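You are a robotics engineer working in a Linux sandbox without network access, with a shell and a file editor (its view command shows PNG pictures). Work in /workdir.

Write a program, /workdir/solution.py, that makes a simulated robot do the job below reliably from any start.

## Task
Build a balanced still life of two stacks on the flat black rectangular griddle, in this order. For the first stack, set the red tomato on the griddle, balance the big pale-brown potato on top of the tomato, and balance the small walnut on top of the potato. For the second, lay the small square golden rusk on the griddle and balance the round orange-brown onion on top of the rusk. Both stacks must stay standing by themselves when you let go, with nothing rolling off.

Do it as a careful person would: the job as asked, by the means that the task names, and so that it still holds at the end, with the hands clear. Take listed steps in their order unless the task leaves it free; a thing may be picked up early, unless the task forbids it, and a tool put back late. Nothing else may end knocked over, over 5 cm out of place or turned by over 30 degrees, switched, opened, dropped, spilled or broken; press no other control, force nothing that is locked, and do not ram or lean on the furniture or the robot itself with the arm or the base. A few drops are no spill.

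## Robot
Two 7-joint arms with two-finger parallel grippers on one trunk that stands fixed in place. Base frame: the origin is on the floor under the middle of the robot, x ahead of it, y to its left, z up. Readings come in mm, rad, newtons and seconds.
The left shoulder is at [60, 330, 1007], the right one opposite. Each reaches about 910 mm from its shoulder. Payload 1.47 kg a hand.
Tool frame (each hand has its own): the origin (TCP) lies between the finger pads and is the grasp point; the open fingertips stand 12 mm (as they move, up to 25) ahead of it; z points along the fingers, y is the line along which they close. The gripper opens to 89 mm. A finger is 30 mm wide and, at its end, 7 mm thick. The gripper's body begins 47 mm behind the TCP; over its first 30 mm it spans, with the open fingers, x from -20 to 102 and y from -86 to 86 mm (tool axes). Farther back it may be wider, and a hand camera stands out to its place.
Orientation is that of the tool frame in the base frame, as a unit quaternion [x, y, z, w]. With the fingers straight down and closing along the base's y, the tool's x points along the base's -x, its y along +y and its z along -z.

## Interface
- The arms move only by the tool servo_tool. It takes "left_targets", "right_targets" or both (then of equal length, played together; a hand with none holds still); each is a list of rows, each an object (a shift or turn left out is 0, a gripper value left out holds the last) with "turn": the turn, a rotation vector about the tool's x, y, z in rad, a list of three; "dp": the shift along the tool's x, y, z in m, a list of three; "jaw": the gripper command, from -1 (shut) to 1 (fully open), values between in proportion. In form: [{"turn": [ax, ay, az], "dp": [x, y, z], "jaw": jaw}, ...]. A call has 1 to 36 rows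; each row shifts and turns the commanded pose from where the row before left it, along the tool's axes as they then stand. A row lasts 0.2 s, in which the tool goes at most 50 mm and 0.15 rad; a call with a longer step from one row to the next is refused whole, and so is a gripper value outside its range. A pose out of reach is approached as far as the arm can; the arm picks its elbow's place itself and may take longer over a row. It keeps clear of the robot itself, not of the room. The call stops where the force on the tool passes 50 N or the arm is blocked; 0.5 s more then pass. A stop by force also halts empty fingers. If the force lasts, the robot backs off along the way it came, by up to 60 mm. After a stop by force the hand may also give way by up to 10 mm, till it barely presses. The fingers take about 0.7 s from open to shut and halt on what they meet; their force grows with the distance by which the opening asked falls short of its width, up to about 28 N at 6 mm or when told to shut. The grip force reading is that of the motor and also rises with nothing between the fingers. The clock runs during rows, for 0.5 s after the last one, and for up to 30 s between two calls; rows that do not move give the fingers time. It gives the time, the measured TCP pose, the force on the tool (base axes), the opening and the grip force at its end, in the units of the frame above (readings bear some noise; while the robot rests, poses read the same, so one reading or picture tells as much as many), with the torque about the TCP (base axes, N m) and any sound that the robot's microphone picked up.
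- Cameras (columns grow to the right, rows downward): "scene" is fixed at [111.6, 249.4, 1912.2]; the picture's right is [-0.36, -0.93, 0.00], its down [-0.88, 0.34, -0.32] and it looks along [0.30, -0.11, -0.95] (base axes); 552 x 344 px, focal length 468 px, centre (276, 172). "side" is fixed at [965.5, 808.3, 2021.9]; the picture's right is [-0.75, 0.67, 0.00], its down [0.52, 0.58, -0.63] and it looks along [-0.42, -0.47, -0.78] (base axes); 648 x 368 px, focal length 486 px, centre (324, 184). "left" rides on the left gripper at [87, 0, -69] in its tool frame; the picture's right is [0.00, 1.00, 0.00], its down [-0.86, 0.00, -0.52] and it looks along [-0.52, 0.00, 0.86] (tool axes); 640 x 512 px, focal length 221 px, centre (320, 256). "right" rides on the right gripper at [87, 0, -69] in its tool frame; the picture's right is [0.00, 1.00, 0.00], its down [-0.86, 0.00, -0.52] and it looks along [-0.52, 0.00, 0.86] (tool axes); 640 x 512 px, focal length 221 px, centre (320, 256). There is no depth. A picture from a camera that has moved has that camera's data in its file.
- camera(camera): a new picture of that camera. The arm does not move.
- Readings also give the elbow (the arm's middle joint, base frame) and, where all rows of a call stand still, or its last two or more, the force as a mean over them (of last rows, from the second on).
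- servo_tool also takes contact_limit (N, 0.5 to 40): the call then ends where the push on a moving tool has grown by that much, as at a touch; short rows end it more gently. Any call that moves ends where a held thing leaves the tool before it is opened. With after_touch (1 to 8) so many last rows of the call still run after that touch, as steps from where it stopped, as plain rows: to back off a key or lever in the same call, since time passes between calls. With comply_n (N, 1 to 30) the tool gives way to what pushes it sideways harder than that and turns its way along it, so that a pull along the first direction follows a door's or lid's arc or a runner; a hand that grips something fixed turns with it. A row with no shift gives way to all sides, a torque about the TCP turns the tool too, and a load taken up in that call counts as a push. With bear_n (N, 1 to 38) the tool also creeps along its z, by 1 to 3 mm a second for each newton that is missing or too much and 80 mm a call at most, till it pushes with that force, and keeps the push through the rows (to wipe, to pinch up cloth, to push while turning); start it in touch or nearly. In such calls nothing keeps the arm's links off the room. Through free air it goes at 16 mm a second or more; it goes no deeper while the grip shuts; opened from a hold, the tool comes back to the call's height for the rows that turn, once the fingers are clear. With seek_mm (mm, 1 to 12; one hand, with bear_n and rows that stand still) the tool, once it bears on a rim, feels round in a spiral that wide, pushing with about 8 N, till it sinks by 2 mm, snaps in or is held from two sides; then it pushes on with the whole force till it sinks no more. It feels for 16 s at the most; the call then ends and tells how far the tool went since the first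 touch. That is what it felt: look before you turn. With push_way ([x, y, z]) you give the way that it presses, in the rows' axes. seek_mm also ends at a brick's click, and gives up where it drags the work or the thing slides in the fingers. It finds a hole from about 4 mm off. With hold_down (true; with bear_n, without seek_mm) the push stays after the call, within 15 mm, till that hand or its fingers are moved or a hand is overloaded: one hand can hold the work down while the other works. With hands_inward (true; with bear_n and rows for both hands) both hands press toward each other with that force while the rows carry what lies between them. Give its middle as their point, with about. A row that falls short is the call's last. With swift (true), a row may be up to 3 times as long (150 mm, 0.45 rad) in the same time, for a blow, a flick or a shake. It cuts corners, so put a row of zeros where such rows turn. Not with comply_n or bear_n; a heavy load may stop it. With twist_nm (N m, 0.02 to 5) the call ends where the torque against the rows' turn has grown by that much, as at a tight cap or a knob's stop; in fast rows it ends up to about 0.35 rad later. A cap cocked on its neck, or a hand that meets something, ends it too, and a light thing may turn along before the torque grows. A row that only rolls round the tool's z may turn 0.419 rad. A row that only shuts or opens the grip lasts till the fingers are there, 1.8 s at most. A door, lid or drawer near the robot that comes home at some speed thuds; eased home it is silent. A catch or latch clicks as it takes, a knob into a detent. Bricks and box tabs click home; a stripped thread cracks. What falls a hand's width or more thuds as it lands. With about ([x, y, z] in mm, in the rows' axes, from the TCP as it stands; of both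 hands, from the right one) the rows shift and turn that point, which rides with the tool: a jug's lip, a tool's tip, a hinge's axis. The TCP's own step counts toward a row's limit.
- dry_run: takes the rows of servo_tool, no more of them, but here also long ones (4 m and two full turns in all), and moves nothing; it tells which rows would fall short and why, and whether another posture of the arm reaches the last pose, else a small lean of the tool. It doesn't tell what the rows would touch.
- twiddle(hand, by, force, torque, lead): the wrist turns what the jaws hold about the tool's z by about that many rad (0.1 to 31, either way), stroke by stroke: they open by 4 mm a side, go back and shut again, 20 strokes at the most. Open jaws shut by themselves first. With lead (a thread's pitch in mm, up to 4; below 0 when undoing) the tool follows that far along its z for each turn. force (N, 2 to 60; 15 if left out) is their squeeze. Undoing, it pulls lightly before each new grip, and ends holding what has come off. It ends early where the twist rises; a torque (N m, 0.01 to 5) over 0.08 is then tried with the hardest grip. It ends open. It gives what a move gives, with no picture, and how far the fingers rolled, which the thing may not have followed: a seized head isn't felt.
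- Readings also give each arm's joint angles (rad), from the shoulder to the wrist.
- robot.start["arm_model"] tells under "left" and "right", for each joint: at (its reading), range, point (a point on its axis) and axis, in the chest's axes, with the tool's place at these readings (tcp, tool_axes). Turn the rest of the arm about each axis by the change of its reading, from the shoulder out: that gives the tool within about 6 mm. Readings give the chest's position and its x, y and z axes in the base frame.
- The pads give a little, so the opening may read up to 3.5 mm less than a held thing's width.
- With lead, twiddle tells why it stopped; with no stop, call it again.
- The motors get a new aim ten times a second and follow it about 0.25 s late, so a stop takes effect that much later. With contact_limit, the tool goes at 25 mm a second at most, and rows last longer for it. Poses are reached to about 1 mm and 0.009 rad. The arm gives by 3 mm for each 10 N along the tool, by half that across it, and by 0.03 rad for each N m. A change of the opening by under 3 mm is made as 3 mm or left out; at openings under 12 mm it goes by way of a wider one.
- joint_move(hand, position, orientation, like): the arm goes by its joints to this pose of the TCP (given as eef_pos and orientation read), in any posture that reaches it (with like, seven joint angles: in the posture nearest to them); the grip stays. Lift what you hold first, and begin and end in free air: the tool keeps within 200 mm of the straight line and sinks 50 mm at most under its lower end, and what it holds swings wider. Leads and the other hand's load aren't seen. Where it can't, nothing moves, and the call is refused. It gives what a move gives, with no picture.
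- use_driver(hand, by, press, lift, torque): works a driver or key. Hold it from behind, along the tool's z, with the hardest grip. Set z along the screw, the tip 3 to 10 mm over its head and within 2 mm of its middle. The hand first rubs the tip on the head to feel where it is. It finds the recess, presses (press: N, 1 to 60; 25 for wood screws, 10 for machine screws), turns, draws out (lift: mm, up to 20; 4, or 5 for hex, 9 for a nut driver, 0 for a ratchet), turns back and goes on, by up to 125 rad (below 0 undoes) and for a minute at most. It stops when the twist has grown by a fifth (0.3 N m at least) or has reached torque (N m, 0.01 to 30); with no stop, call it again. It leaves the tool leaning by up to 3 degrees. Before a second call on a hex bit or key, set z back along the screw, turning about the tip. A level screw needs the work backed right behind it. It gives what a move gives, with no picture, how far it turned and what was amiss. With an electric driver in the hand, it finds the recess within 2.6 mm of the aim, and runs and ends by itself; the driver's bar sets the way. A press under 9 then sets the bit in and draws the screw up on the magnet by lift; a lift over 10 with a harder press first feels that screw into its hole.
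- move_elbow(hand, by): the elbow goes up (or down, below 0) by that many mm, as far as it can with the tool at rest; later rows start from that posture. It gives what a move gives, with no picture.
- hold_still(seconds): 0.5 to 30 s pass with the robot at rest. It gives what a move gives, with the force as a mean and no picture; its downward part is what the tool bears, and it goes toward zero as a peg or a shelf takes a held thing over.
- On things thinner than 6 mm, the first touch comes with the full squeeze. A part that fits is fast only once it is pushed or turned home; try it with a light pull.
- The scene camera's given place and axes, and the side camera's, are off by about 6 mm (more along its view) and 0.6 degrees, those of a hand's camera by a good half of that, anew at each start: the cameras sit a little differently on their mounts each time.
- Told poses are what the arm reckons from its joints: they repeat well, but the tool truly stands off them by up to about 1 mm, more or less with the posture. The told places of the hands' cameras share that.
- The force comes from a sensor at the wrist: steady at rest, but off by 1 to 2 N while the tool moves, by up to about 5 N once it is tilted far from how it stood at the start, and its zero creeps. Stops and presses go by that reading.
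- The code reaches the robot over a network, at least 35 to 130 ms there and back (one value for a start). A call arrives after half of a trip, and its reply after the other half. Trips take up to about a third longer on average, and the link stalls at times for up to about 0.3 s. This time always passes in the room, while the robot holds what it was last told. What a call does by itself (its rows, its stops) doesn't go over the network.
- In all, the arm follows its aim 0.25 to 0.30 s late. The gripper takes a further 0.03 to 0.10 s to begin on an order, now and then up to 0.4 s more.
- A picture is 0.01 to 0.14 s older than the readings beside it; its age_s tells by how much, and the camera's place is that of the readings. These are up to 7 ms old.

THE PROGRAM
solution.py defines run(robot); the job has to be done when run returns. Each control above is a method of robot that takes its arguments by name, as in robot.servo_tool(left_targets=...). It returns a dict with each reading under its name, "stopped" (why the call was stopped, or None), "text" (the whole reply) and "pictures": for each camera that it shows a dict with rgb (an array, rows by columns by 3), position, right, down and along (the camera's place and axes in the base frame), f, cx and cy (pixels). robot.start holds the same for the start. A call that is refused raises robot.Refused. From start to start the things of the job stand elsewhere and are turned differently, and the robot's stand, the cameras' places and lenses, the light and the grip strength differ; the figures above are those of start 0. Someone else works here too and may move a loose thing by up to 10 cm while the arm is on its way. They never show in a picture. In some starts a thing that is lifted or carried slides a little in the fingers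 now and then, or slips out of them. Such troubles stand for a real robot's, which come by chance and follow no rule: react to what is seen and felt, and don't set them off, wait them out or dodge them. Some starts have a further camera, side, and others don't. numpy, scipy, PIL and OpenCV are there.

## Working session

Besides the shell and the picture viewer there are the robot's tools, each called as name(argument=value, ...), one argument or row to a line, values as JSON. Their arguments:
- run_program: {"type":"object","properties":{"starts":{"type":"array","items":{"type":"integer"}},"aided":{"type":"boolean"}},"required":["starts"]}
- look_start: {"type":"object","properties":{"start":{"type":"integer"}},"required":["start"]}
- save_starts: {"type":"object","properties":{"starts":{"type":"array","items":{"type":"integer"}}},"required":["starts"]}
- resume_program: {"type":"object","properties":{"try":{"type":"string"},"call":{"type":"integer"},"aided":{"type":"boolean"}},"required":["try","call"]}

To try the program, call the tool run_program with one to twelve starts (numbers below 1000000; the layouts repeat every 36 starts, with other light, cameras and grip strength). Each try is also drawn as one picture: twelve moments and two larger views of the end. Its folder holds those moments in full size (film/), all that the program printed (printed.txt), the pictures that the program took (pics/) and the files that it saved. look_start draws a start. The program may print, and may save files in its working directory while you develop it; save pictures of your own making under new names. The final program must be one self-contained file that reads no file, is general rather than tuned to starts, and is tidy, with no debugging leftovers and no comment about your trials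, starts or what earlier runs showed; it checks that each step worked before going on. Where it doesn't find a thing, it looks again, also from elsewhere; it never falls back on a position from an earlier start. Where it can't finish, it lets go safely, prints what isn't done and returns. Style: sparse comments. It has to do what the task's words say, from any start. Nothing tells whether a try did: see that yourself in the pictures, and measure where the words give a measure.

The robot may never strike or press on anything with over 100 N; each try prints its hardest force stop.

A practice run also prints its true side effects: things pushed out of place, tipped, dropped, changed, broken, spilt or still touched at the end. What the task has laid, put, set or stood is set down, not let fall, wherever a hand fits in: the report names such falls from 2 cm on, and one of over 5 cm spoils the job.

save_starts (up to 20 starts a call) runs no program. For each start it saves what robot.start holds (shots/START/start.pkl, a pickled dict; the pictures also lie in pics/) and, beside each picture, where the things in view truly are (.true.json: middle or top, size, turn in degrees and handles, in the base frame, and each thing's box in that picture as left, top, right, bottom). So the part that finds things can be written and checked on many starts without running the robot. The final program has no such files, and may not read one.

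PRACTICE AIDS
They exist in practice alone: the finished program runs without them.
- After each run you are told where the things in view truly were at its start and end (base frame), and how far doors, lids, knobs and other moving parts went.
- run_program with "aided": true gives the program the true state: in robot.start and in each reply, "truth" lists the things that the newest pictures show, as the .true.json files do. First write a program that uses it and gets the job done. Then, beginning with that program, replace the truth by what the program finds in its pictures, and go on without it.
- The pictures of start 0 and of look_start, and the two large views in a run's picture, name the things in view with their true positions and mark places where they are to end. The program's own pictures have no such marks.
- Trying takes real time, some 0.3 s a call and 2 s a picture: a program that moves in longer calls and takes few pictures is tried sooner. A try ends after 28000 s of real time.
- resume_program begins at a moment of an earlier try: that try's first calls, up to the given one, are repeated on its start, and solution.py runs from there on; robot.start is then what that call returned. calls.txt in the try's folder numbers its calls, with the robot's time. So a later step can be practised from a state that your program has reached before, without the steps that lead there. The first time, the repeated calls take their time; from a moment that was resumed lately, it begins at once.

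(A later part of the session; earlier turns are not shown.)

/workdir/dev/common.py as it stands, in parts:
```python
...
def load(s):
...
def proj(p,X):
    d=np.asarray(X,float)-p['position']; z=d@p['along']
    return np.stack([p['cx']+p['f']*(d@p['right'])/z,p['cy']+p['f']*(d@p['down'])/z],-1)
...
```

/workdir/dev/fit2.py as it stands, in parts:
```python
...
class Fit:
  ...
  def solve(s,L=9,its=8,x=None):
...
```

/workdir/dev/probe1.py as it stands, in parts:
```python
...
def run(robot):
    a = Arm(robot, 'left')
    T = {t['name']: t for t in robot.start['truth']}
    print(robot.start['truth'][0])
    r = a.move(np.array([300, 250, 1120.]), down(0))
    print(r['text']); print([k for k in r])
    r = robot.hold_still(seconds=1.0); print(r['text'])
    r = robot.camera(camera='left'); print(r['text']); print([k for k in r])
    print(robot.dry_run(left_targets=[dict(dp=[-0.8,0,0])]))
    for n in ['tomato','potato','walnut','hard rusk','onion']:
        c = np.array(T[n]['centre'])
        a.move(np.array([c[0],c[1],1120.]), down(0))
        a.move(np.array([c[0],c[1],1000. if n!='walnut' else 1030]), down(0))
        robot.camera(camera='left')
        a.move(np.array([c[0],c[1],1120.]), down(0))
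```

```bash
cd /workdir/dev; python3 -c "
from common import *
np.set_printoptions(precision=2,suppress=True,linewidth=200)
for s in range(36):
    d,tr,b=load(s)
    print(s,np.array(d['left_joint angles']),np.round(d['left_elbow']).astype(int),np.array(d['right_joint angles']),np.round(d['right_elbow']).astype(int))
"
```

```text
0 [-1.04 -0.87  0.4   2.03  0.32  1.92  2.49] [ -20  154 1233] [ 0.89  0.03  0.08  1.31 -0.    1.8  -2.17] [  96 -279 1298]
1 [-1.   -0.38  0.41  1.89  0.15  1.6   2.54] [  43  265 1297] [ 0.75  0.06  0.07  1.46 -0.01  1.63 -2.33] [ 108 -280 1296]
2 [-1.43 -0.41  0.68  1.8   0.25  1.66  2.38] [  82  248 1292] [ 0.9  -0.04  0.07  1.54  0.    1.63 -2.17] [  83 -295 1302]
3 [ 0.98 -0.79 -0.33  1.97 -0.25  1.93 -2.48] [ -23  484 1248] [ 1.31 -0.89 -0.56  1.87 -0.48  2.03 -2.44] [  35 -531 1225]
4 [-1.34 -0.54  0.78  1.77  0.38  1.76  2.58] [  68  205 1277] [ 0.87 -0.04  0.1   1.6   0.    1.59 -2.17] [  81 -297 1302]
5 [-1.22 -0.37  0.58  1.85  0.2   1.6   2.47] [  65  259 1296] [ 1.99 -0.68 -1.36  1.43 -0.69  1.81 -2.65] [ 178 -471 1241]
6 [ 1.28 -0.96 -0.54  1.94 -0.49  2.04 -2.42] [  24  544 1211] [ 0.92  0.02  0.07  1.43 -0.    1.69 -2.15] [  92 -282 1299]
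7 [ 1.16 -0.85 -0.39  1.97 -0.31  1.97 -2.37] [   3  511 1236] [ 1.57 -0.72 -0.89  1.63 -0.58  1.95 -2.56] [ 102 -498 1249]
8 [-1.06 -0.6   0.49  1.7   0.29  1.97  2.62] [  20  207 1275] [ 1.26 -0.68 -0.87  1.99 -0.5   1.62 -2.65] [  51 -493 1256]
9 [ 1.01 -0.71 -0.62  1.9  -0.41  1.83 -2.74] [   2  480 1257] [-1.12 -0.49  0.78  1.75  0.34  1.75  2.8 ] [  48 -220 1283]
10 [-1.2  -0.55  0.43  1.67  0.24  1.97  2.41] [  40  218 1282] [ 0.86 -0.01  0.1   1.42  0.    1.73 -2.18] [  88 -289 1301]
11 [-0.99 -0.76  0.34  2.03  0.24  1.83  2.47] [ -17  182 1254] [ 0.97 -0.8  -0.49  1.99 -0.36  1.87 -2.63] [ -20 -491 1244]
12 [-1.07 -0.62  0.4   1.77  0.25  1.94  2.5 ] [  16  205 1274] [ 1.63 -1.01 -0.91  1.95 -0.77  1.86 -2.38] [ 115 -558 1190]
13 [-1.06 -0.74  0.37  1.99  0.25  1.84  2.43] [  -1  181 1257] [ 0.78  0.07  0.03  1.38 -0.    1.69 -2.33] [ 112 -276 1295]
14 [-0.95 -0.4   0.41  1.81  0.15  1.7   2.58] [  37  261 1296] [ 0.86 -0.06  0.09  1.54  0.01  1.66 -2.19] [  80 -300 1303]
15 [ 0.71 -0.14  0.15  1.54  0.02  1.74 -2.28] [  62  318 1304] [ 1.16 -0.74 -0.41  1.93 -0.29  1.9  -2.39] [  16 -487 1256]
16 [-1.02 -0.55  0.32  1.91  0.16  1.76  2.42] [  16  228 1283] [ 1.13 -0.85 -0.53  1.95 -0.42  1.93 -2.54] [   3 -513 1235]
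17 [-1.36 -0.28  0.76  1.54  0.19  1.8   2.56] [  86  279 1299] [ 0.84 -0.08  0.09  1.53  0.01  1.69 -2.22] [  75 -307 1303]
18 [-1.09 -0.63  0.46  1.72  0.29  1.98  2.56] [  18  200 1271] [ 1.26 -0.68 -0.87  1.99 -0.5   1.62 -2.65] [  51 -493 1256]
19 [-1.34 -0.27  0.73  1.45  0.19  1.9   2.57] [  85  284 1300] [ 0.84 -0.09  0.1   1.58  0.01  1.65 -2.21] [  74 -306 1303]
20 [ 0.62 -0.05  0.09  1.43  0.    1.77 -2.44] [  87  305 1302] [ 1.14 -0.78 -0.41  1.98 -0.3   1.89 -2.39] [   7 -496 1249]
21 [-0.97 -0.62  0.43  2.04  0.25  1.68  2.55] [   4  209 1273] [ 0.85 -0.04  0.07  1.38  0.    1.8  -2.22] [  84 -297 1302]
22 [-1.11 -0.39  0.44  1.89  0.16  1.6   2.44] [  50  261 1296] [ 1.09 -0.9  -0.54  2.1  -0.44  1.85 -2.54] [ -10 -522 1223]
23 [ 1.24 -0.89 -0.4   1.94 -0.34  2.03 -2.31] [  15  524 1228] [ 0.85 -0.02  0.1   1.43  0.    1.74 -2.19] [  86 -292 1301]
24 [ 0.95 -0.79 -0.47  1.96 -0.35  1.9  -2.65] [ -21  486 1247] [ 0.89 -0.75 -0.45  1.95 -0.32  1.87 -2.69] [ -27 -473 1253]
25 [-1.21 -0.36  0.56  1.65  0.19  1.79  2.5 ] [  64  264 1297] [-1.02 -0.76  0.49  1.86  0.36  1.95  2.63] [  -7 -175 1252]
26 [-1.06 -0.77  0.29  1.79  0.23  2.09  2.41] [  -9  177 1253] [ 0.83 -0.01  0.1   1.33  0.    1.83 -2.21] [  89 -291 1301]
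27 [-1.31 -0.55  0.59  1.59  0.32  2.    2.49] [  58  211 1280] [ 0.87 -0.    0.05  1.26  0.    1.88 -2.22] [  92 -288 1300]
28 [-0.87 -0.36  0.29  1.72  0.11  1.76  2.57] [  35  276 1299] [ 0.92 -0.    0.07  1.53  0.    1.61 -2.15] [  88 -286 1300]
29 [ 0.74 -0.2   0.06  1.47  0.01  1.88 -2.34] [  52  333 1305] [ 1.21 -0.58 -0.44  1.72 -0.26  1.95 -2.41] [  38 -451 1278]
30 [-0.58 -0.39  0.15  1.76  0.06  1.76  2.72] [  12  289 1298] [ 1.82 -0.91 -0.85  1.58 -0.76  2.11 -2.39] [ 149 -524 1214]
31 [-1.3  -0.44  0.66  1.64  0.28  1.85  2.53] [  67  237 1290] [ 0.79  0.12  0.09  1.48 -0.01  1.54 -2.26] [ 118 -264 1291]
32 [-0.74 -0.64  0.25  2.01  0.15  1.75  2.62] [ -30  230 1273] [-0.98 -0.81  0.5   2.01  0.37  1.86  2.62] [ -19 -165 1242]
33 [-1.17 -0.74  0.47  1.71  0.37  2.08  2.53] [  17  170 1254] [-1.21 -0.64  0.85  1.99  0.47  1.6   2.68] [  45 -178 1262]
34 [-1.11 -0.36  0.39  1.7   0.14  1.78  2.42] [  52  269 1298] [ 1.15 -0.81 -0.53  1.86 -0.41  1.98 -2.55] [  10 -505 1242]
35 [ 0.77 -0.09  0.1   1.37  0.01  1.86 -2.27] [  75  308 1303] [-1.16 -0.75  0.59  1.94  0.4   1.84  2.54] [  20 -165 1252]
```

save_starts(
  starts=[108,109,110,111,112,113,114,115,123,128,137,143,51,56,65,71,87,92,101,107],
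)

```text
shots/108: start.pkl, pics/000_scene.true.json, pics/000_right.true.json, pics/000_left.true.json, pics/000_side.true.json
shots/109: start.pkl, pics/000_scene.true.json, pics/000_right.true.json, pics/000_left.true.json, pics/000_side.true.json
shots/110: start.pkl, pics/000_scene.true.json, pics/000_right.true.json, pics/000_left.true.json, pics/000_side.true.json
start 111: the simulator could not run this start; take another
shots/112: start.pkl, pics/000_scene.true.json, pics/000_right.true.json, pics/000_left.true.json, pics/000_side.true.json
start 113: the simulator could not run this start; take another
shots/114: start.pkl, pics/000_scene.true.json, pics/000_right.true.json, pics/000_left.true.json, pics/000_side.true.json
start 115: the simulator could not run this start; take another
shots/123: start.pkl, pics/000_scene.true.json, pics/000_right.true.json, pics/000_left.true.json, pics/000_side.true.json
shots/128: start.pkl, pics/000_scene.true.json, pics/000_right.true.json, pics/000_left.true.json, pics/000_side.true.json
shots/137: start.pkl, pics/000_scene.true.json, pics/000_right.true.json, pics/000_left.true.json, pics/000_side.true.json
shots/143: start.pkl, pics/000_scene.true.json, pics/000_right.true.json, pics/000_left.true.json, pics/000_side.true.json
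shots/51: start.pkl, pics/000_scene.true.json, pics/000_right.true.json, pics/000_left.true.json, pics/000_side.true.json
shots/56: start.pkl, pics/000_scene.true.json, pics/000_right.true.json, pics/000_left.true.json, pics/000_side.true.json
shots/65: start.pkl, pics/000_scene.true.json, pics/000_right.true.json, pics/000_left.true.json, pics/000_side.true.json
shots/71: start.pkl, pics/000_scene.true.json, pics/000_right.true.json, pics/000_left.true.json, pics/000_side.true.json
shots/87: start.pkl, pics/000_scene.true.json, pics/000_right.true.json, pics/000_left.true.json, pics/000_side.true.json
shots/92: start.pkl, pics/000_scene.true.json, pics/000_right.true.json, pics/000_left.true.json, pics/000_side.true.json
shots/101: start.pkl, pics/000_scene.true.json, pics/000_right.true.json, pics/000_left.true.json, pics/000_side.true.json
shots/107: start.pkl, pics/000_scene.true.json, pics/000_right.true.json, pics/000_left.true.json, pics/000_side.true.json
```

```bash
cd /workdir/dev; cat > colours.py <<'E'
from common import *
import os
np.set_printoptions(precision=2,suppress=True,linewidth=200)
print(load(108)[0]['left_joint angles'])
S=sorted(int(s) for s in os.listdir('../shots') if os.path.exists(f'../shots/{s}/start.pkl'))
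names=['tomato','potato','walnut','hard rusk','onion']
def wb(rgb):
    f=rgb.astype(np.float32); s=f[::2,::2].reshape(-1,3); m=s.mean(1)
    s=s[(s.max(1)<245)&(m>40)]; g=np.median(s/s.mean(1,keepdims=True),0); return f/g
D={n:[] for n in names}
for s in S:
    d,tr,b=load(s)
    for c,p in d['pictures'].items():
        f=wb(p['rgb']); hsv=cv2.cvtColor(f/255,cv2.COLOR_RGB2HSV)
        for n in names:
            if n not in b.get(c,{}): continue
            X=np.array(tr[n]['centre']); u=proj(p,X); r=min(tr[n]['size'])/2*p['f']/((X-p['position'])@p['along'])
            yy,xx=np.mgrid[:f.shape[0],:f.shape[1]]; m=((xx-u[0])**2+(yy-u[1])**2<(r*1.2+2)**2)&(hsv[...,1]>.3)
            if m.sum()<r*r*1.5: continue
            col=np.median(f[m],0); h=cv2.cvtColor(col[None,None]/255,cv2.COLOR_RGB2HSV)[0,0]; h[0]=(h[0]+180)%360-180
            D[n].append([*h,s,list(d['pictures']).index(c)])
for n in names:
    A=np.array(D[n]); print(n,len(A)); print(np.percentile(A[:,:3],[0,2,10,50,90,98,100],axis=0).T)
print([(s,len(load(s)[0]['pictures'])) for s in S if len(load(s)[0]['pictures'])<4])
for s in S[36:]:
    d,tr,b=load(s); print(s,s%36,[ (n[:3],*[int(v) for v in tr[n]['centre']],tr[n]['tilt']) for n in names if n in tr])
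E
python3 colours.py
```

```text
[1.154, -0.766, -0.37, 1.789, -0.29, 2.066, -2.402]
tomato 196
[[ 8.83  9.23 10.86 12.56 14.18 15.24 15.62]
 [ 0.61  0.65  0.72  0.78  0.83  0.84  0.86]
 [ 0.21  0.3   0.36  0.49  0.64  0.71  0.77]]
potato 198
[[31.58 33.05 34.72 35.77 37.07 37.76 38.66]
 [ 0.4   0.41  0.42  0.44  0.46  0.5   0.56]
 [ 0.27  0.31  0.36  0.48  0.6   0.67  0.77]]
walnut 193
[[25.32 27.04 28.53 30.   31.55 33.11 35.16]
 [ 0.41  0.44  0.45  0.48  0.53  0.56  0.64]
 [ 0.11  0.18  0.23  0.32  0.44  0.49  0.56]]
hard rusk 187
[[27.72 32.07 32.64 33.69 35.45 36.14 37.98]
 [ 0.51  0.53  0.56  0.58  0.6   0.61  0.61]
 [ 0.33  0.37  0.42  0.52  0.64  0.69  0.73]]
onion 173
[[21.32 22.23 23.49 24.88 26.38 27.09 27.52]
 [ 0.56  0.58  0.6   0.64  0.67  0.68  0.69]
 [ 0.25  0.27  0.31  0.4   0.49  0.54  0.6 ]]
[]
51 15 [('tom', 362, -50, 911, 7), ('pot', 275, -111, 914, 0), ('wal', 430, 49, 905, 0), ('har', 793, -221, 902, 0), ('oni', 859, -304, 920, 11)]
56 20 [('tom', 350, -38, 911, 7), ('pot', 299, -96, 914, 0), ('wal', 426, 45, 905, 0), ('har', 764, -232, 902, 0), ('oni', 852, -314, 920, 11)]
65 29 [('tom', 405, 27, 911, 7), ('pot', 346, -55, 914, 0), ('wal', 464, 83, 905, 0), ('har', 796, -185, 902, 0), ('oni', 895, -277, 920, 11)]
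71 35 [('tom', 312, -73, 911, 7), ('pot', 265, -130, 914, 0), ('wal', 392, 11, 905, 0), ('har', 748, -283, 902, 0), ('oni', 825, -335, 920, 11)]
87 15 [('tom', 362, -50, 911, 7), ('pot', 275, -111, 914, 0), ('wal', 430, 49, 905, 0), ('har', 793, -221, 902, 0), ('oni', 859, -304, 920, 11)]
92 20 [('tom', 350, -38, 911, 7), ('pot', 299, -96, 914, 0), ('wal', 426, 45, 905, 0), ('har', 764, -232, 902, 0), ('oni', 852, -314, 920, 11)]
101 29 [('tom', 405, 27, 911, 7), ('pot', 346, -55, 914, 0), ('wal', 464, 83, 905, 0), ('har', 796, -185, 902, 0), ('oni', 895, -277, 920, 11)]
107 35 [('tom', 312, -73, 911, 7), ('pot', 265, -130, 914, 0), ('wal', 392, 11, 905, 0), ('har', 748, -283, 902, 0), ('oni', 825, -335, 920, 11)]
108 0 [('tom', 261, 201, 911, 7), ('pot', 264, 102, 914, 0), ('wal', 269, 299, 905, 0), ('har', 686, 367, 902, 0), ('oni', 784, 319, 920, 16)]
109 1 [('tom', 302, 215, 911, 7), ('pot', 309, 104, 914, 0), ('wal', 319, 296, 905, 0), ('har', 799, 342, 902, 0), ('oni', 906, 354, 920, 16)]
110 2 [('tom', 349, 278, 911, 7), ('pot', 319, 188, 914, 0), ('wal', 319, 393, 905, 0), ('har', 722, 447, 902, 0), ('oni', 838, 443, 920, 16)]
112 4 [('tom', 308, 192, 911, 7), ('pot', 329, 121, 914, 0), ('wal', 319, 310, 905, 0), ('har', 748, 362, 902, 0), ('oni', 841, 372, 920, 16)]
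114 6 [('tom', 258, 297, 911, 7), ('pot', 262, 160, 914, 0), ('wal', 269, 360, 905, 0), ('har', 694, 422, 902, 0), ('oni', 814, 439, 920, 16)]
123 15 [('tom', 362, -50, 911, 7), ('pot', 275, -111, 914, 0), ('wal', 430, 49, 905, 0), ('har', 793, -221, 902, 0), ('oni', 859, -304, 920, 11)]
128 20 [('tom', 350, -38, 911, 7), ('pot', 299, -96, 914, 0), ('wal', 426, 45, 905, 0), ('har', 764, -232, 902, 0), ('oni', 852, -314, 920, 11)]
137 29 [('tom', 405, 27, 911, 7), ('pot', 346, -55, 914, 0), ('wal', 464, 83, 905, 0), ('har', 796, -185, 902, 0), ('oni', 895, -277, 920, 11)]
143 35 [('tom', 312, -73, 911, 7), ('pot', 265, -130, 914, 0), ('wal', 392, 11, 905, 0), ('har', 748, -283, 902, 0), ('oni', 825, -335, 920, 11)]
```

```bash
mkdir -p /workdir/dev/src; cd /workdir/dev/src; cat > a_head.py <<'E'
"""Builds two balanced stacks on the griddle: tomato, potato, walnut; then rusk, onion.

Lengths are in mm and angles in rad. A frame is a place with a rotation matrix.
"""
from dataclasses import dataclass, field
from itertools import combinations

import cv2
import numpy as np
from scipy import ndimage
from scipy.optimize import least_squares
from scipy.spatial import ConvexHull
from scipy.spatial.transform import Rotation

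UP = np.array([0.0, 0.0, 1.0])
FINGERS_DOWN = np.diag([1.0, -1.0, -1.0])
CAMERA_IN_TOOL = np.array([87.0, 0.0, -69.0])
FULL_GAP = 88.8
SPIN_LIMIT = 2.45
WRIST_REACH = (215.0, 632.0)


class Setback(Exception):
    """A step did not work out; the job goes on from a fresh look."""


# ---------------------------------------------------------------- geometry

def unit(v):
    return v / np.linalg.norm(v, axis=-1, keepdims=True)


def wrap(angle):
    return (angle + np.pi) % (2 * np.pi) - np.pi


def heading(v):
    return np.arctan2(v[1], v[0])


def level(angle):
    return np.array([np.cos(angle), np.sin(angle), 0.0])


def turned(vector):
    return cv2.Rodrigues(np.asarray(vector, float))[0]


def yawed(angle):
    return turned(UP * angle)


def turn_of(rot):
    return Rotation.from_matrix(rot).as_rotvec()


def swing(a, b):
    """Rotation vector of the shortest turn from direction a to direction b."""
    axis = np.cross(a, b)
    sine = np.linalg.norm(axis)
    return axis / sine * np.arctan2(sine, a @ b) if sine > 1e-9 else np.zeros(3)


def tool_axes(yaw, tilt=0.0):
    """Camera side toward yaw; a positive tilt points the fingers that way, camera on top."""
    return yawed(yaw) @ turned([0, -tilt, 0]) @ FINGERS_DOWN


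def fingertip(gap):
    """How far the fingertips stand ahead of the TCP; they swing on 55 mm links."""
    return np.sqrt(55.0 ** 2 - (gap / 2 - 9.0) ** 2) - 30.0


@dataclass
class Frame:
    pos: np.ndarray = field(default_factory=lambda: np.zeros(3))
    rot: np.ndarray = field(default_factory=lambda: np.eye(3))

    def __matmul__(self, other):
        return Frame(self.pos + self.rot @ other.pos, self.rot @ other.rot)

    def inverse(self):
        return Frame(-self.rot.T @ self.pos, self.rot.T)

    def to_outer(self, points):
        return points @ self.rot.T + self.pos

    def to_inner(self, points):
        return (points - self.pos) @ self.rot

    def shifted(self, by):
        return Frame(self.pos + by, self.rot)

    def nudged(self, step):
        return Frame(self.pos + step[:3], turned(step[3:]) @ self.rot)

    def apart(self, other):
        return np.linalg.norm(self.pos - other.pos), np.linalg.norm(turn_of(self.rot.T @ other.rot))

    @property
    def yaw(self):
        return heading(turned(swing(self.rot[:, 2], UP)) @ self.rot[:, 0])

    @property
    def tilt(self):
        return np.arccos(np.clip(self.rot[2, 2], -1, 1))


E
cat > c_arm.py <<'E'
# ---------------------------------------------------------------- arms

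class Arm:
    """One arm: its kinematics, its moves and its camera."""

    def __init__(self, robot, side):
        self.robot, self.side, self.reply = robot, side, robot.start
        model = robot.start["arm_model"][side]
        chest = Frame(np.array(robot.start["chest position"]), np.array(robot.start["chest axes"]).T)
        self.zero, self.limits = np.array(model["at"]), np.array(model["range"])
        self.pivots = chest.to_outer(np.array(model["point"]))
        self.axes = unit(np.array(model["axis"]) @ chest.rot.T)
        self.tool_at_zero = Frame(chest.to_outer(np.array(model["tcp"])), self.tool.rot)
        self.shoulder = self.pivots[0]
        self.roll_sign = -np.sign(self.axes[6] @ self.tool.rot[:, 2])
        self.aim = self.tool
        self.lens_error = np.zeros(7)

    def reading(self, name):
        return np.array(self.reply[f"{self.side}_{name}"], float)

    @property
    def tool(self):
        return Frame(self.reading("eef_pos"), Rotation.from_quat(self.reading("orientation")).as_matrix())

    @property
    def gap(self):
        return float(self.reading("finger_gap"))

    def forward(self, joints):
        moved, pivots, axes = Frame(), [], []
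        for pivot, axis, angle in zip(self.pivots, self.axes, joints - self.zero):
            pivots.append(moved.to_outer(pivot))
            axes.append(moved.rot @ axis)
            rot = turned(axis * angle)
            moved = moved @ Frame(pivot - rot @ pivot, rot)
        return moved @ self.tool_at_zero, np.array(pivots), np.array(axes)

    def bearing(self, pos):
        return heading(pos - self.shoulder)

    def split(self, frame):
        """The tool's lean from the vertical, and its spin away from 'camera outward'."""
        lean = swing(-UP, frame.rot[:, 2])
        return lean, wrap(heading(turned(-lean) @ frame.rot[:, 0]) - self.bearing(frame.pos))

    def wrist(self, frame):
        """Where the wrist joint stands for that tool frame, near enough for planning."""
        axis = frame.rot[:, 2]
        flange = frame.pos - 247.0 * axis
        out = level(self.bearing(flange)) + 0.3 * UP * np.linalg.norm(axis[:2])
        return flange - 76.0 * unit(out - axis * (out @ axis))

    def reaches(self, frame):
        span = self.wrist(frame) - self.shoulder
        return (np.linalg.norm(span) < WRIST_REACH[1] and np.linalg.norm(span) > WRIST_REACH[0]
                and np.linalg.norm(span[:2]) > 90 and abs(self.split(frame)[1]) < SPIN_LIMIT)

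    def elbow(self, wrist):
        span = wrist - self.shoulder
        length = np.linalg.norm(span)
        along = np.clip((298.0 ** 2 - 351.0 ** 2 + length ** 2) / (2 * length), -298, 298)
        way = span / length
        return self.shoulder + along * way + np.sqrt(298.0 ** 2 - along ** 2) * unit(UP - way * way[2])

    def posture(self, frame):
        """Joint angles for that tool frame with the elbow straight up."""
        joints = np.array([self.axes[0, 2] * self.bearing(frame.pos), 0, 0, 1.5, 0, 1.5,
                           self.roll_sign * self.split(frame)[1]])
        free = [0, 1, 3, 4, 5, 6]
        for _ in range(30):
            tool, pivots, axes = self.forward(joints)
            miss = np.r_[(frame.pos - tool.pos) / 300, turn_of(frame.rot @ tool.rot.T)]
            slope = np.c_[np.cross(axes, tool.pos - pivots) / 300, axes].T[:, free]
            joints[free] += np.clip(np.linalg.solve(slope.T @ slope + 1e-3 * np.eye(6), slope.T @ miss), -0.3, 0.3)
        return np.clip(joints, *self.limits.T)

    def between(self, start, goal, shares, spin=None):
        """Frames on the straight way, the spin staying inside the last joint's range."""
        (lean0, spin0), (lean1, spin1) = self.split(start), self.split(goal)
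        if spin is not None:
            spin0 = spin + wrap(spin0 - spin)
        frames = []
        for s in shares:
            pos = start.pos + s * (goal.pos - start.pos)
            yaw = self.bearing(pos) + spin0 + s * (spin1 - spin0)
            frames.append(Frame(pos, turned(lean0 + s * (lean1 - lean0)) @ tool_axes(yaw)))
        return frames

    def take(self, reply):
        self.reply = reply
        offset, angle = self.aim.apart(self.tool)
        if reply["stopped"] or offset > 2.5 or angle > 0.02:
            self.aim = self.tool
        return not reply["stopped"]

    def play(self, rows, **options):
        for first in range(0, len(rows), 36):
            reply = self.robot.servo_tool(**{f"{self.side}_targets": rows[first:first + 36]}, **options)
            if reply["stopped"]:
                break
        return self.take(reply)

    def move(self, goal, step=45.0, gap=None, rest=1, **options):
        """An eased straight move; tells whether the tool arrived."""
        spin = self.roll_sign * self.reading("joint angles")[6]
        probe = [self.aim] + self.between(self.aim, goal, np.linspace(0, 1, 9)[1:], spin)
        length, angle = np.sum([a.apart(b) for a, b in zip(probe, probe[1:])], axis=0)
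        count = max(1, int(np.ceil(1.3 * max(length / step, angle / min(0.13, step / 200)))))
        while True:
            t = np.arange(1, count + 1) / count
            frames = [self.aim] + self.between(self.aim, goal, t - np.sin(2 * np.pi * t) * 0.04, spin)
            steps = [a.inverse() @ b for a, b in zip(frames, frames[1:])]
            if all(s.apart(Frame())[0] < 49 and s.apart(Frame())[1] < 0.147 for s in steps):
                break
            count += 1
        rows = [{"dp": (s.pos / 1000).tolist(), "turn": turn_of(s.rot).tolist()} for s in steps]
        if gap is not None:
            rows[0]["jaw"] = self.jaw(gap)
        self.aim = goal
        unhindered = self.play(rows + [{}] * rest, **options)
        offset, angle = goal.apart(self.tool)
        return unhindered and offset < 4 and angle < 0.04

    def move_by_joints(self, goal):
        """Also brings the elbow up and the last joint away from its ends."""
        try:
            self.take(self.robot.joint_move(
                hand=self.side, position=goal.pos.tolist(), like=self.posture(goal).tolist(),
                orientation=Rotation.from_matrix(goal.rot).as_quat().tolist()))
        except self.robot.Refused:
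            pass
        return goal.apart(self.tool)[0] < 10 or self.move(goal)

    @staticmethod
    def jaw(gap):
        return float(np.clip(2 * gap / FULL_GAP - 1, -1, 1))

    def set_gap(self, gap, step=3.2):
        count = max(1, int(abs(gap - self.gap) / step))
        gaps = np.linspace(self.gap, gap, count + 1)[1:]
        self.play([{"jaw": self.jaw(g)} for g in gaps] + [{}] * 3)

    def look(self):
        return View(self.robot.camera(camera=self.side)["pictures"][self.side], self)


E
cat > d_view.py <<'E'
# ---------------------------------------------------------------- pictures

class View:
    """A white-balanced picture with its camera; a hand's view also knows what the gripper hides."""

    def __init__(self, picture, arm=None):
        self.arm, self.f = arm, picture["f"]
        self.centre = np.array([picture["cx"], picture["cy"]]) - 0.5
        axes = np.stack([picture["right"], picture["down"], picture["along"]], axis=1)
        self.told = Frame(np.array(picture["position"], float), axes)
        self.tool, self.gap = (arm.tool, arm.gap) if arm else (None, None)
        rgb = picture["rgb"].astype(np.float32)
        sample = rgb[::3, ::3].reshape(-1, 3)
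        sample = sample[(sample.max(1) < 245) & (sample.mean(1) > 30)]
        self.rgb = rgb / np.median(sample / sample.mean(1, keepdims=True), axis=0)
        self.size = np.array(rgb.shape[1::-1])

    def camera(self, error=None):
        if self.arm is None:
            return self.told
        error = self.arm.lens_error if error is None else error
        return self.told @ Frame().nudged(error[:6])

    def project(self, points):
        local = self.camera().to_inner(points)
        return self.centre + self.f * local[..., :2] / np.maximum(local[..., 2:], 1.0)

    def rays(self, pixels):
        flat = (np.asarray(pixels, float) - self.centre) / self.f
        return unit(np.concatenate([flat, np.ones_like(flat[..., :1])], axis=-1)) @ self.camera().rot.T

    def sample(self, image, points, outside=0.0):
        pixels = self.project(points).astype(np.float32)
        return cv2.remap(image, pixels[..., 0], pixels[..., 1], cv2.INTER_LINEAR, borderValue=(outside,) * 3)

    def cover(self, bodies, grow=0):
        """Mask of the pixels that these convex bodies take up."""
        mask = np.zeros(self.size[::-1], np.uint8)
        for points in bodies:
            depth = self.camera().to_inner(points)[:, 2]
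            if (depth > 10).sum() > 2:
                pixels = np.clip(self.project(points[depth > 10]), -3000, 3000)
                cv2.fillConvexPoly(mask, cv2.convexHull(np.round(pixels).astype(np.int32)), 1)
        return cv2.dilate(mask, np.ones((2 * grow + 1,) * 2, np.uint8)) if grow else mask

    def unhidden(self, grow=4):
        if self.arm is None:
            return np.ones(self.size[::-1], np.uint8)
        corners = np.array(list(np.ndindex(2, 2, 2)))
        boxes = hand_boxes(self.gap)[:6]
        mask = 1 - self.cover([self.tool.to_outer(lo + corners * (hi - lo)) for lo, hi in boxes], grow)
        mask[int(self.centre[1] + 0.62 * self.f):] = 0
        return mask

    def colours(self):
        """Hue in degrees, saturation and chroma."""
        smooth = cv2.GaussianBlur(self.rgb, (0, 0), 0.7)
        hue, _, value = cv2.split(cv2.cvtColor(smooth, cv2.COLOR_RGB2HSV))
        chroma = value - smooth.min(2)
        return (hue + 180) % 360 - 180, chroma / (value + 4), chroma


def hand_boxes(gap):
    """The hand as boxes in the tool frame: fingers first, then links, body, camera and wrist."""
    half, tip = gap / 2, fingertip(gap)
    right = [([-15.5, half, tip - 52], [15.5, half + 7, tip]),
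             ([-10, half, tip - 52], [10, half + 14, tip - 8]),
             ([-19, half - 6, tip - 75], [19, half + 26, tip - 48])]
    left = [([lo[0], -hi[1], lo[2]], [hi[0], -lo[1], hi[2]]) for lo, hi in right]
    rest = [([-20, -min(86, half + 48), -85], [20, min(86, half + 48), -47]),
            ([-40, -70, -155], [40, 70, -72]),
            ([62, -24, -100], [108, 24, -47]),
            ([0, -14, -160], [80, 14, -85]),
            ([-48, -48, -300], [48, 48, -150])]
    return np.array(right + left + rest, float)


E
cat > e_find.py <<'E'
# ---------------------------------------------------------------- finding the things

@dataclass
class Blob:
    view: View
    ray: np.ndarray
    width: float
    mismatch: float

    def doubt(self, thing, place):
        """How badly this blob fits the thing if it stands at that place."""
        offset = place - self.view.camera().pos
        distance = max(offset @ self.ray, 1.0)
        aside = np.linalg.norm(offset - distance * self.ray) / (5 + 0.012 * distance)
        return self.mismatch + aside ** 2 + (np.log(self.width * distance / thing.width) / 0.15) ** 2

    def on_plane(self, height):
        origin = self.view.camera().pos
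        return origin + self.ray * (height - origin[2]) / min(self.ray[2], -0.05)


def colour_mask(thing, colours):
    hue, saturation, chroma = colours
    mask = (hue > thing.hues[0]) & (hue < thing.hues[1]) & (saturation > 0.55 * thing.saturation) & (chroma > 7)
    return cv2.morphologyEx(mask.astype(np.uint8), cv2.MORPH_OPEN, np.ones((3, 3), np.uint8))


def find_blobs(thing, view, colours):
    count, labels, stats, _ = cv2.connectedComponentsWithStats(colour_mask(thing, colours), connectivity=4)
    blobs = []
    for k in np.flatnonzero(stats[1:, cv2.CC_STAT_AREA] >= 20) + 1:
        rows, columns = np.nonzero(labels == k)
        hull = cv2.convexHull(np.c_[columns, rows].astype(np.int32))
        area = cv2.contourArea(hull) + cv2.arcLength(hull, True) / 2
        rays = view.rays(np.c_[columns, rows])
        solid = (rays @ view.camera().rot[:, 2]) ** 3 / view.f ** 2
        ray = unit(solid @ rays)
        spread = np.linalg.eigvalsh(np.cov(rays.T, aweights=solid))
        mismatch = (((np.median(colours[0][rows, columns]) - thing.hue) / 2.2) ** 2
                    + ((np.median(colours[1][rows, columns]) - thing.saturation) / 0.06) ** 2
                    + (max(0.0, np.sqrt(spread[2] / max(spread[1], 1e-12)) - 1.6) / 0.2) ** 2
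                    + (max(0.0, 0.85 - len(rows) / area) / 0.08) ** 2)
        if mismatch < 20:
            blobs.append(Blob(view, ray, 2 * np.sqrt(solid.mean() * area / np.pi), mismatch))
    return blobs


def crossing(blobs):
    origins = [b.view.camera().pos for b in blobs]
    across = [np.eye(3) - np.outer(b.ray, b.ray) for b in blobs]
    return np.linalg.solve(sum(across) + 1e-6 * np.eye(3), sum(a @ o for a, o in zip(across, origins)))


def backing(thing, blobs, place):
    """Sums over the views how well each bears out the thing at that place."""
    best = {}
    for blob in blobs:
        best[id(blob.view)] = max(best.get(id(blob.view), 0.0), 1 - blob.doubt(thing, place) / 22)
    return sum(best.values())


def gather_blobs(things, views):
    blobs = {thing: [] for thing in things}
    for view in views:
        colours = view.colours()
        for thing in things:
            blobs[thing] += find_blobs(thing, view, colours)
    return blobs


def counter_height(blobs):
    """The level on which the things stand, from those that two views agree on."""
    levels = []
    for thing, own in blobs.items():
        places = [crossing(pair) for pair in combinations(own, 2) if abs(pair[0].ray @ pair[1].ray) < 0.99]
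        scores = [backing(thing, own, place) for place in places]
        if scores and max(scores) > 1.1:
            levels.append(places[int(np.argmax(scores))][2] - thing.rest_height)
    return float(np.median(levels)) if len(levels) >= 2 else None


def likeliest_place(thing, blobs, floor, allowed=lambda place: True):
    places = [place for place in (b.on_plane(floor + thing.rest_height) for b in blobs) if allowed(place)]
    scores = [backing(thing, blobs, place) for place in places]
    return places[int(np.argmax(scores))] if scores and max(scores) > 0.45 else None


E
cat > b_things.py <<'E'
@dataclass(eq=False)
class Thing:
    name: str
    hue: float
    hues: tuple
    saturation: float
    width: float
    rest_height: float
def make_things():
    return [Thing("tomato", 12.5, (-12, 20), 0.77, 46, 21), Thing("potato", 35.8, (30, 46), 0.43, 66, 24),
            Thing("walnut", 30, (22, 37), 0.46, 32, 15), Thing("rusk", 33.7, (29.5, 43), 0.57, 46, 12), Thing("onion", 24.9, (17, 30), 0.62, 62, 30)]
E
cd ..; cat > build.sh <<'E'
cd /workdir/dev; cat src/*.py > prog.py; cat prog.py $1 > ../solution.py
E
sh build.sh; cat > t_find.py <<'E'
from common import *
from prog import *
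import os,time
S=sorted(int(s) for s in os.listdir('../shots') if os.path.exists(f'../shots/{s}/start.pkl'))
class R: pass
for cams in (('scene','left','right'),('scene','left','right','side')):
  miss=0;E=[];Z=[]
  for s in S:
    d,tr,b=load(s); tr['rusk']=tr['hard rusk']; r=R(); r.start=d; arms={k:Arm(r,k) for k in ('left','right')}
    T=make_things(); V=[View(d['pictures'][c],arms.get(c)) for c in cams]
    B=gather_blobs(T,V); z=counter_height(B)
    if z is None: print(s,'no z'); continue
    Z.append(z)
    for t in T:
        p=likeliest_place(t,B[t],z)
        if p is None: print(s,t.name,'missing'); continue
        e=np.linalg.norm((p-tr[t.name]['centre'])[:2]); E.append(e)
        if e>25: print(s,t.name,'wrong',p.round(),backing(t,B[t],p))
  print(np.percentile(Z,[0,10,50,90,100]),np.percentile(E,[50,90,100]))
E
time python3 t_find.py
```

```text
7 potato wrong [687. 322. 913.] 2.012650512398927
9 potato wrong [801. 217. 914.] 2.0042256213456686
29 onion wrong [ 868. -271.  924.] 1.8897616880688188
30 potato wrong [719. 326. 906.] 2.090665308718784
31 onion wrong [760. 345. 924.] 1.8416990251725713
109 rusk wrong [311. 105. 902.] 1.1467980942179081
143 onion wrong [ 796. -340.  914.] 1.912604276546203
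[871.02875702 882.40781328 888.47902625 894.76066483 905.11042362] [  5.12893831  13.9411858  542.80421538]
31 onion wrong [760. 345. 924.] 2.768709877083248
[871.02875702 884.40713163 890.03613684 895.14013719 897.42512468] [ 3.7339002   9.71656791 32.43593812]
real	0m20.828s
user	0m21.096s
sys	0m1.020s
```

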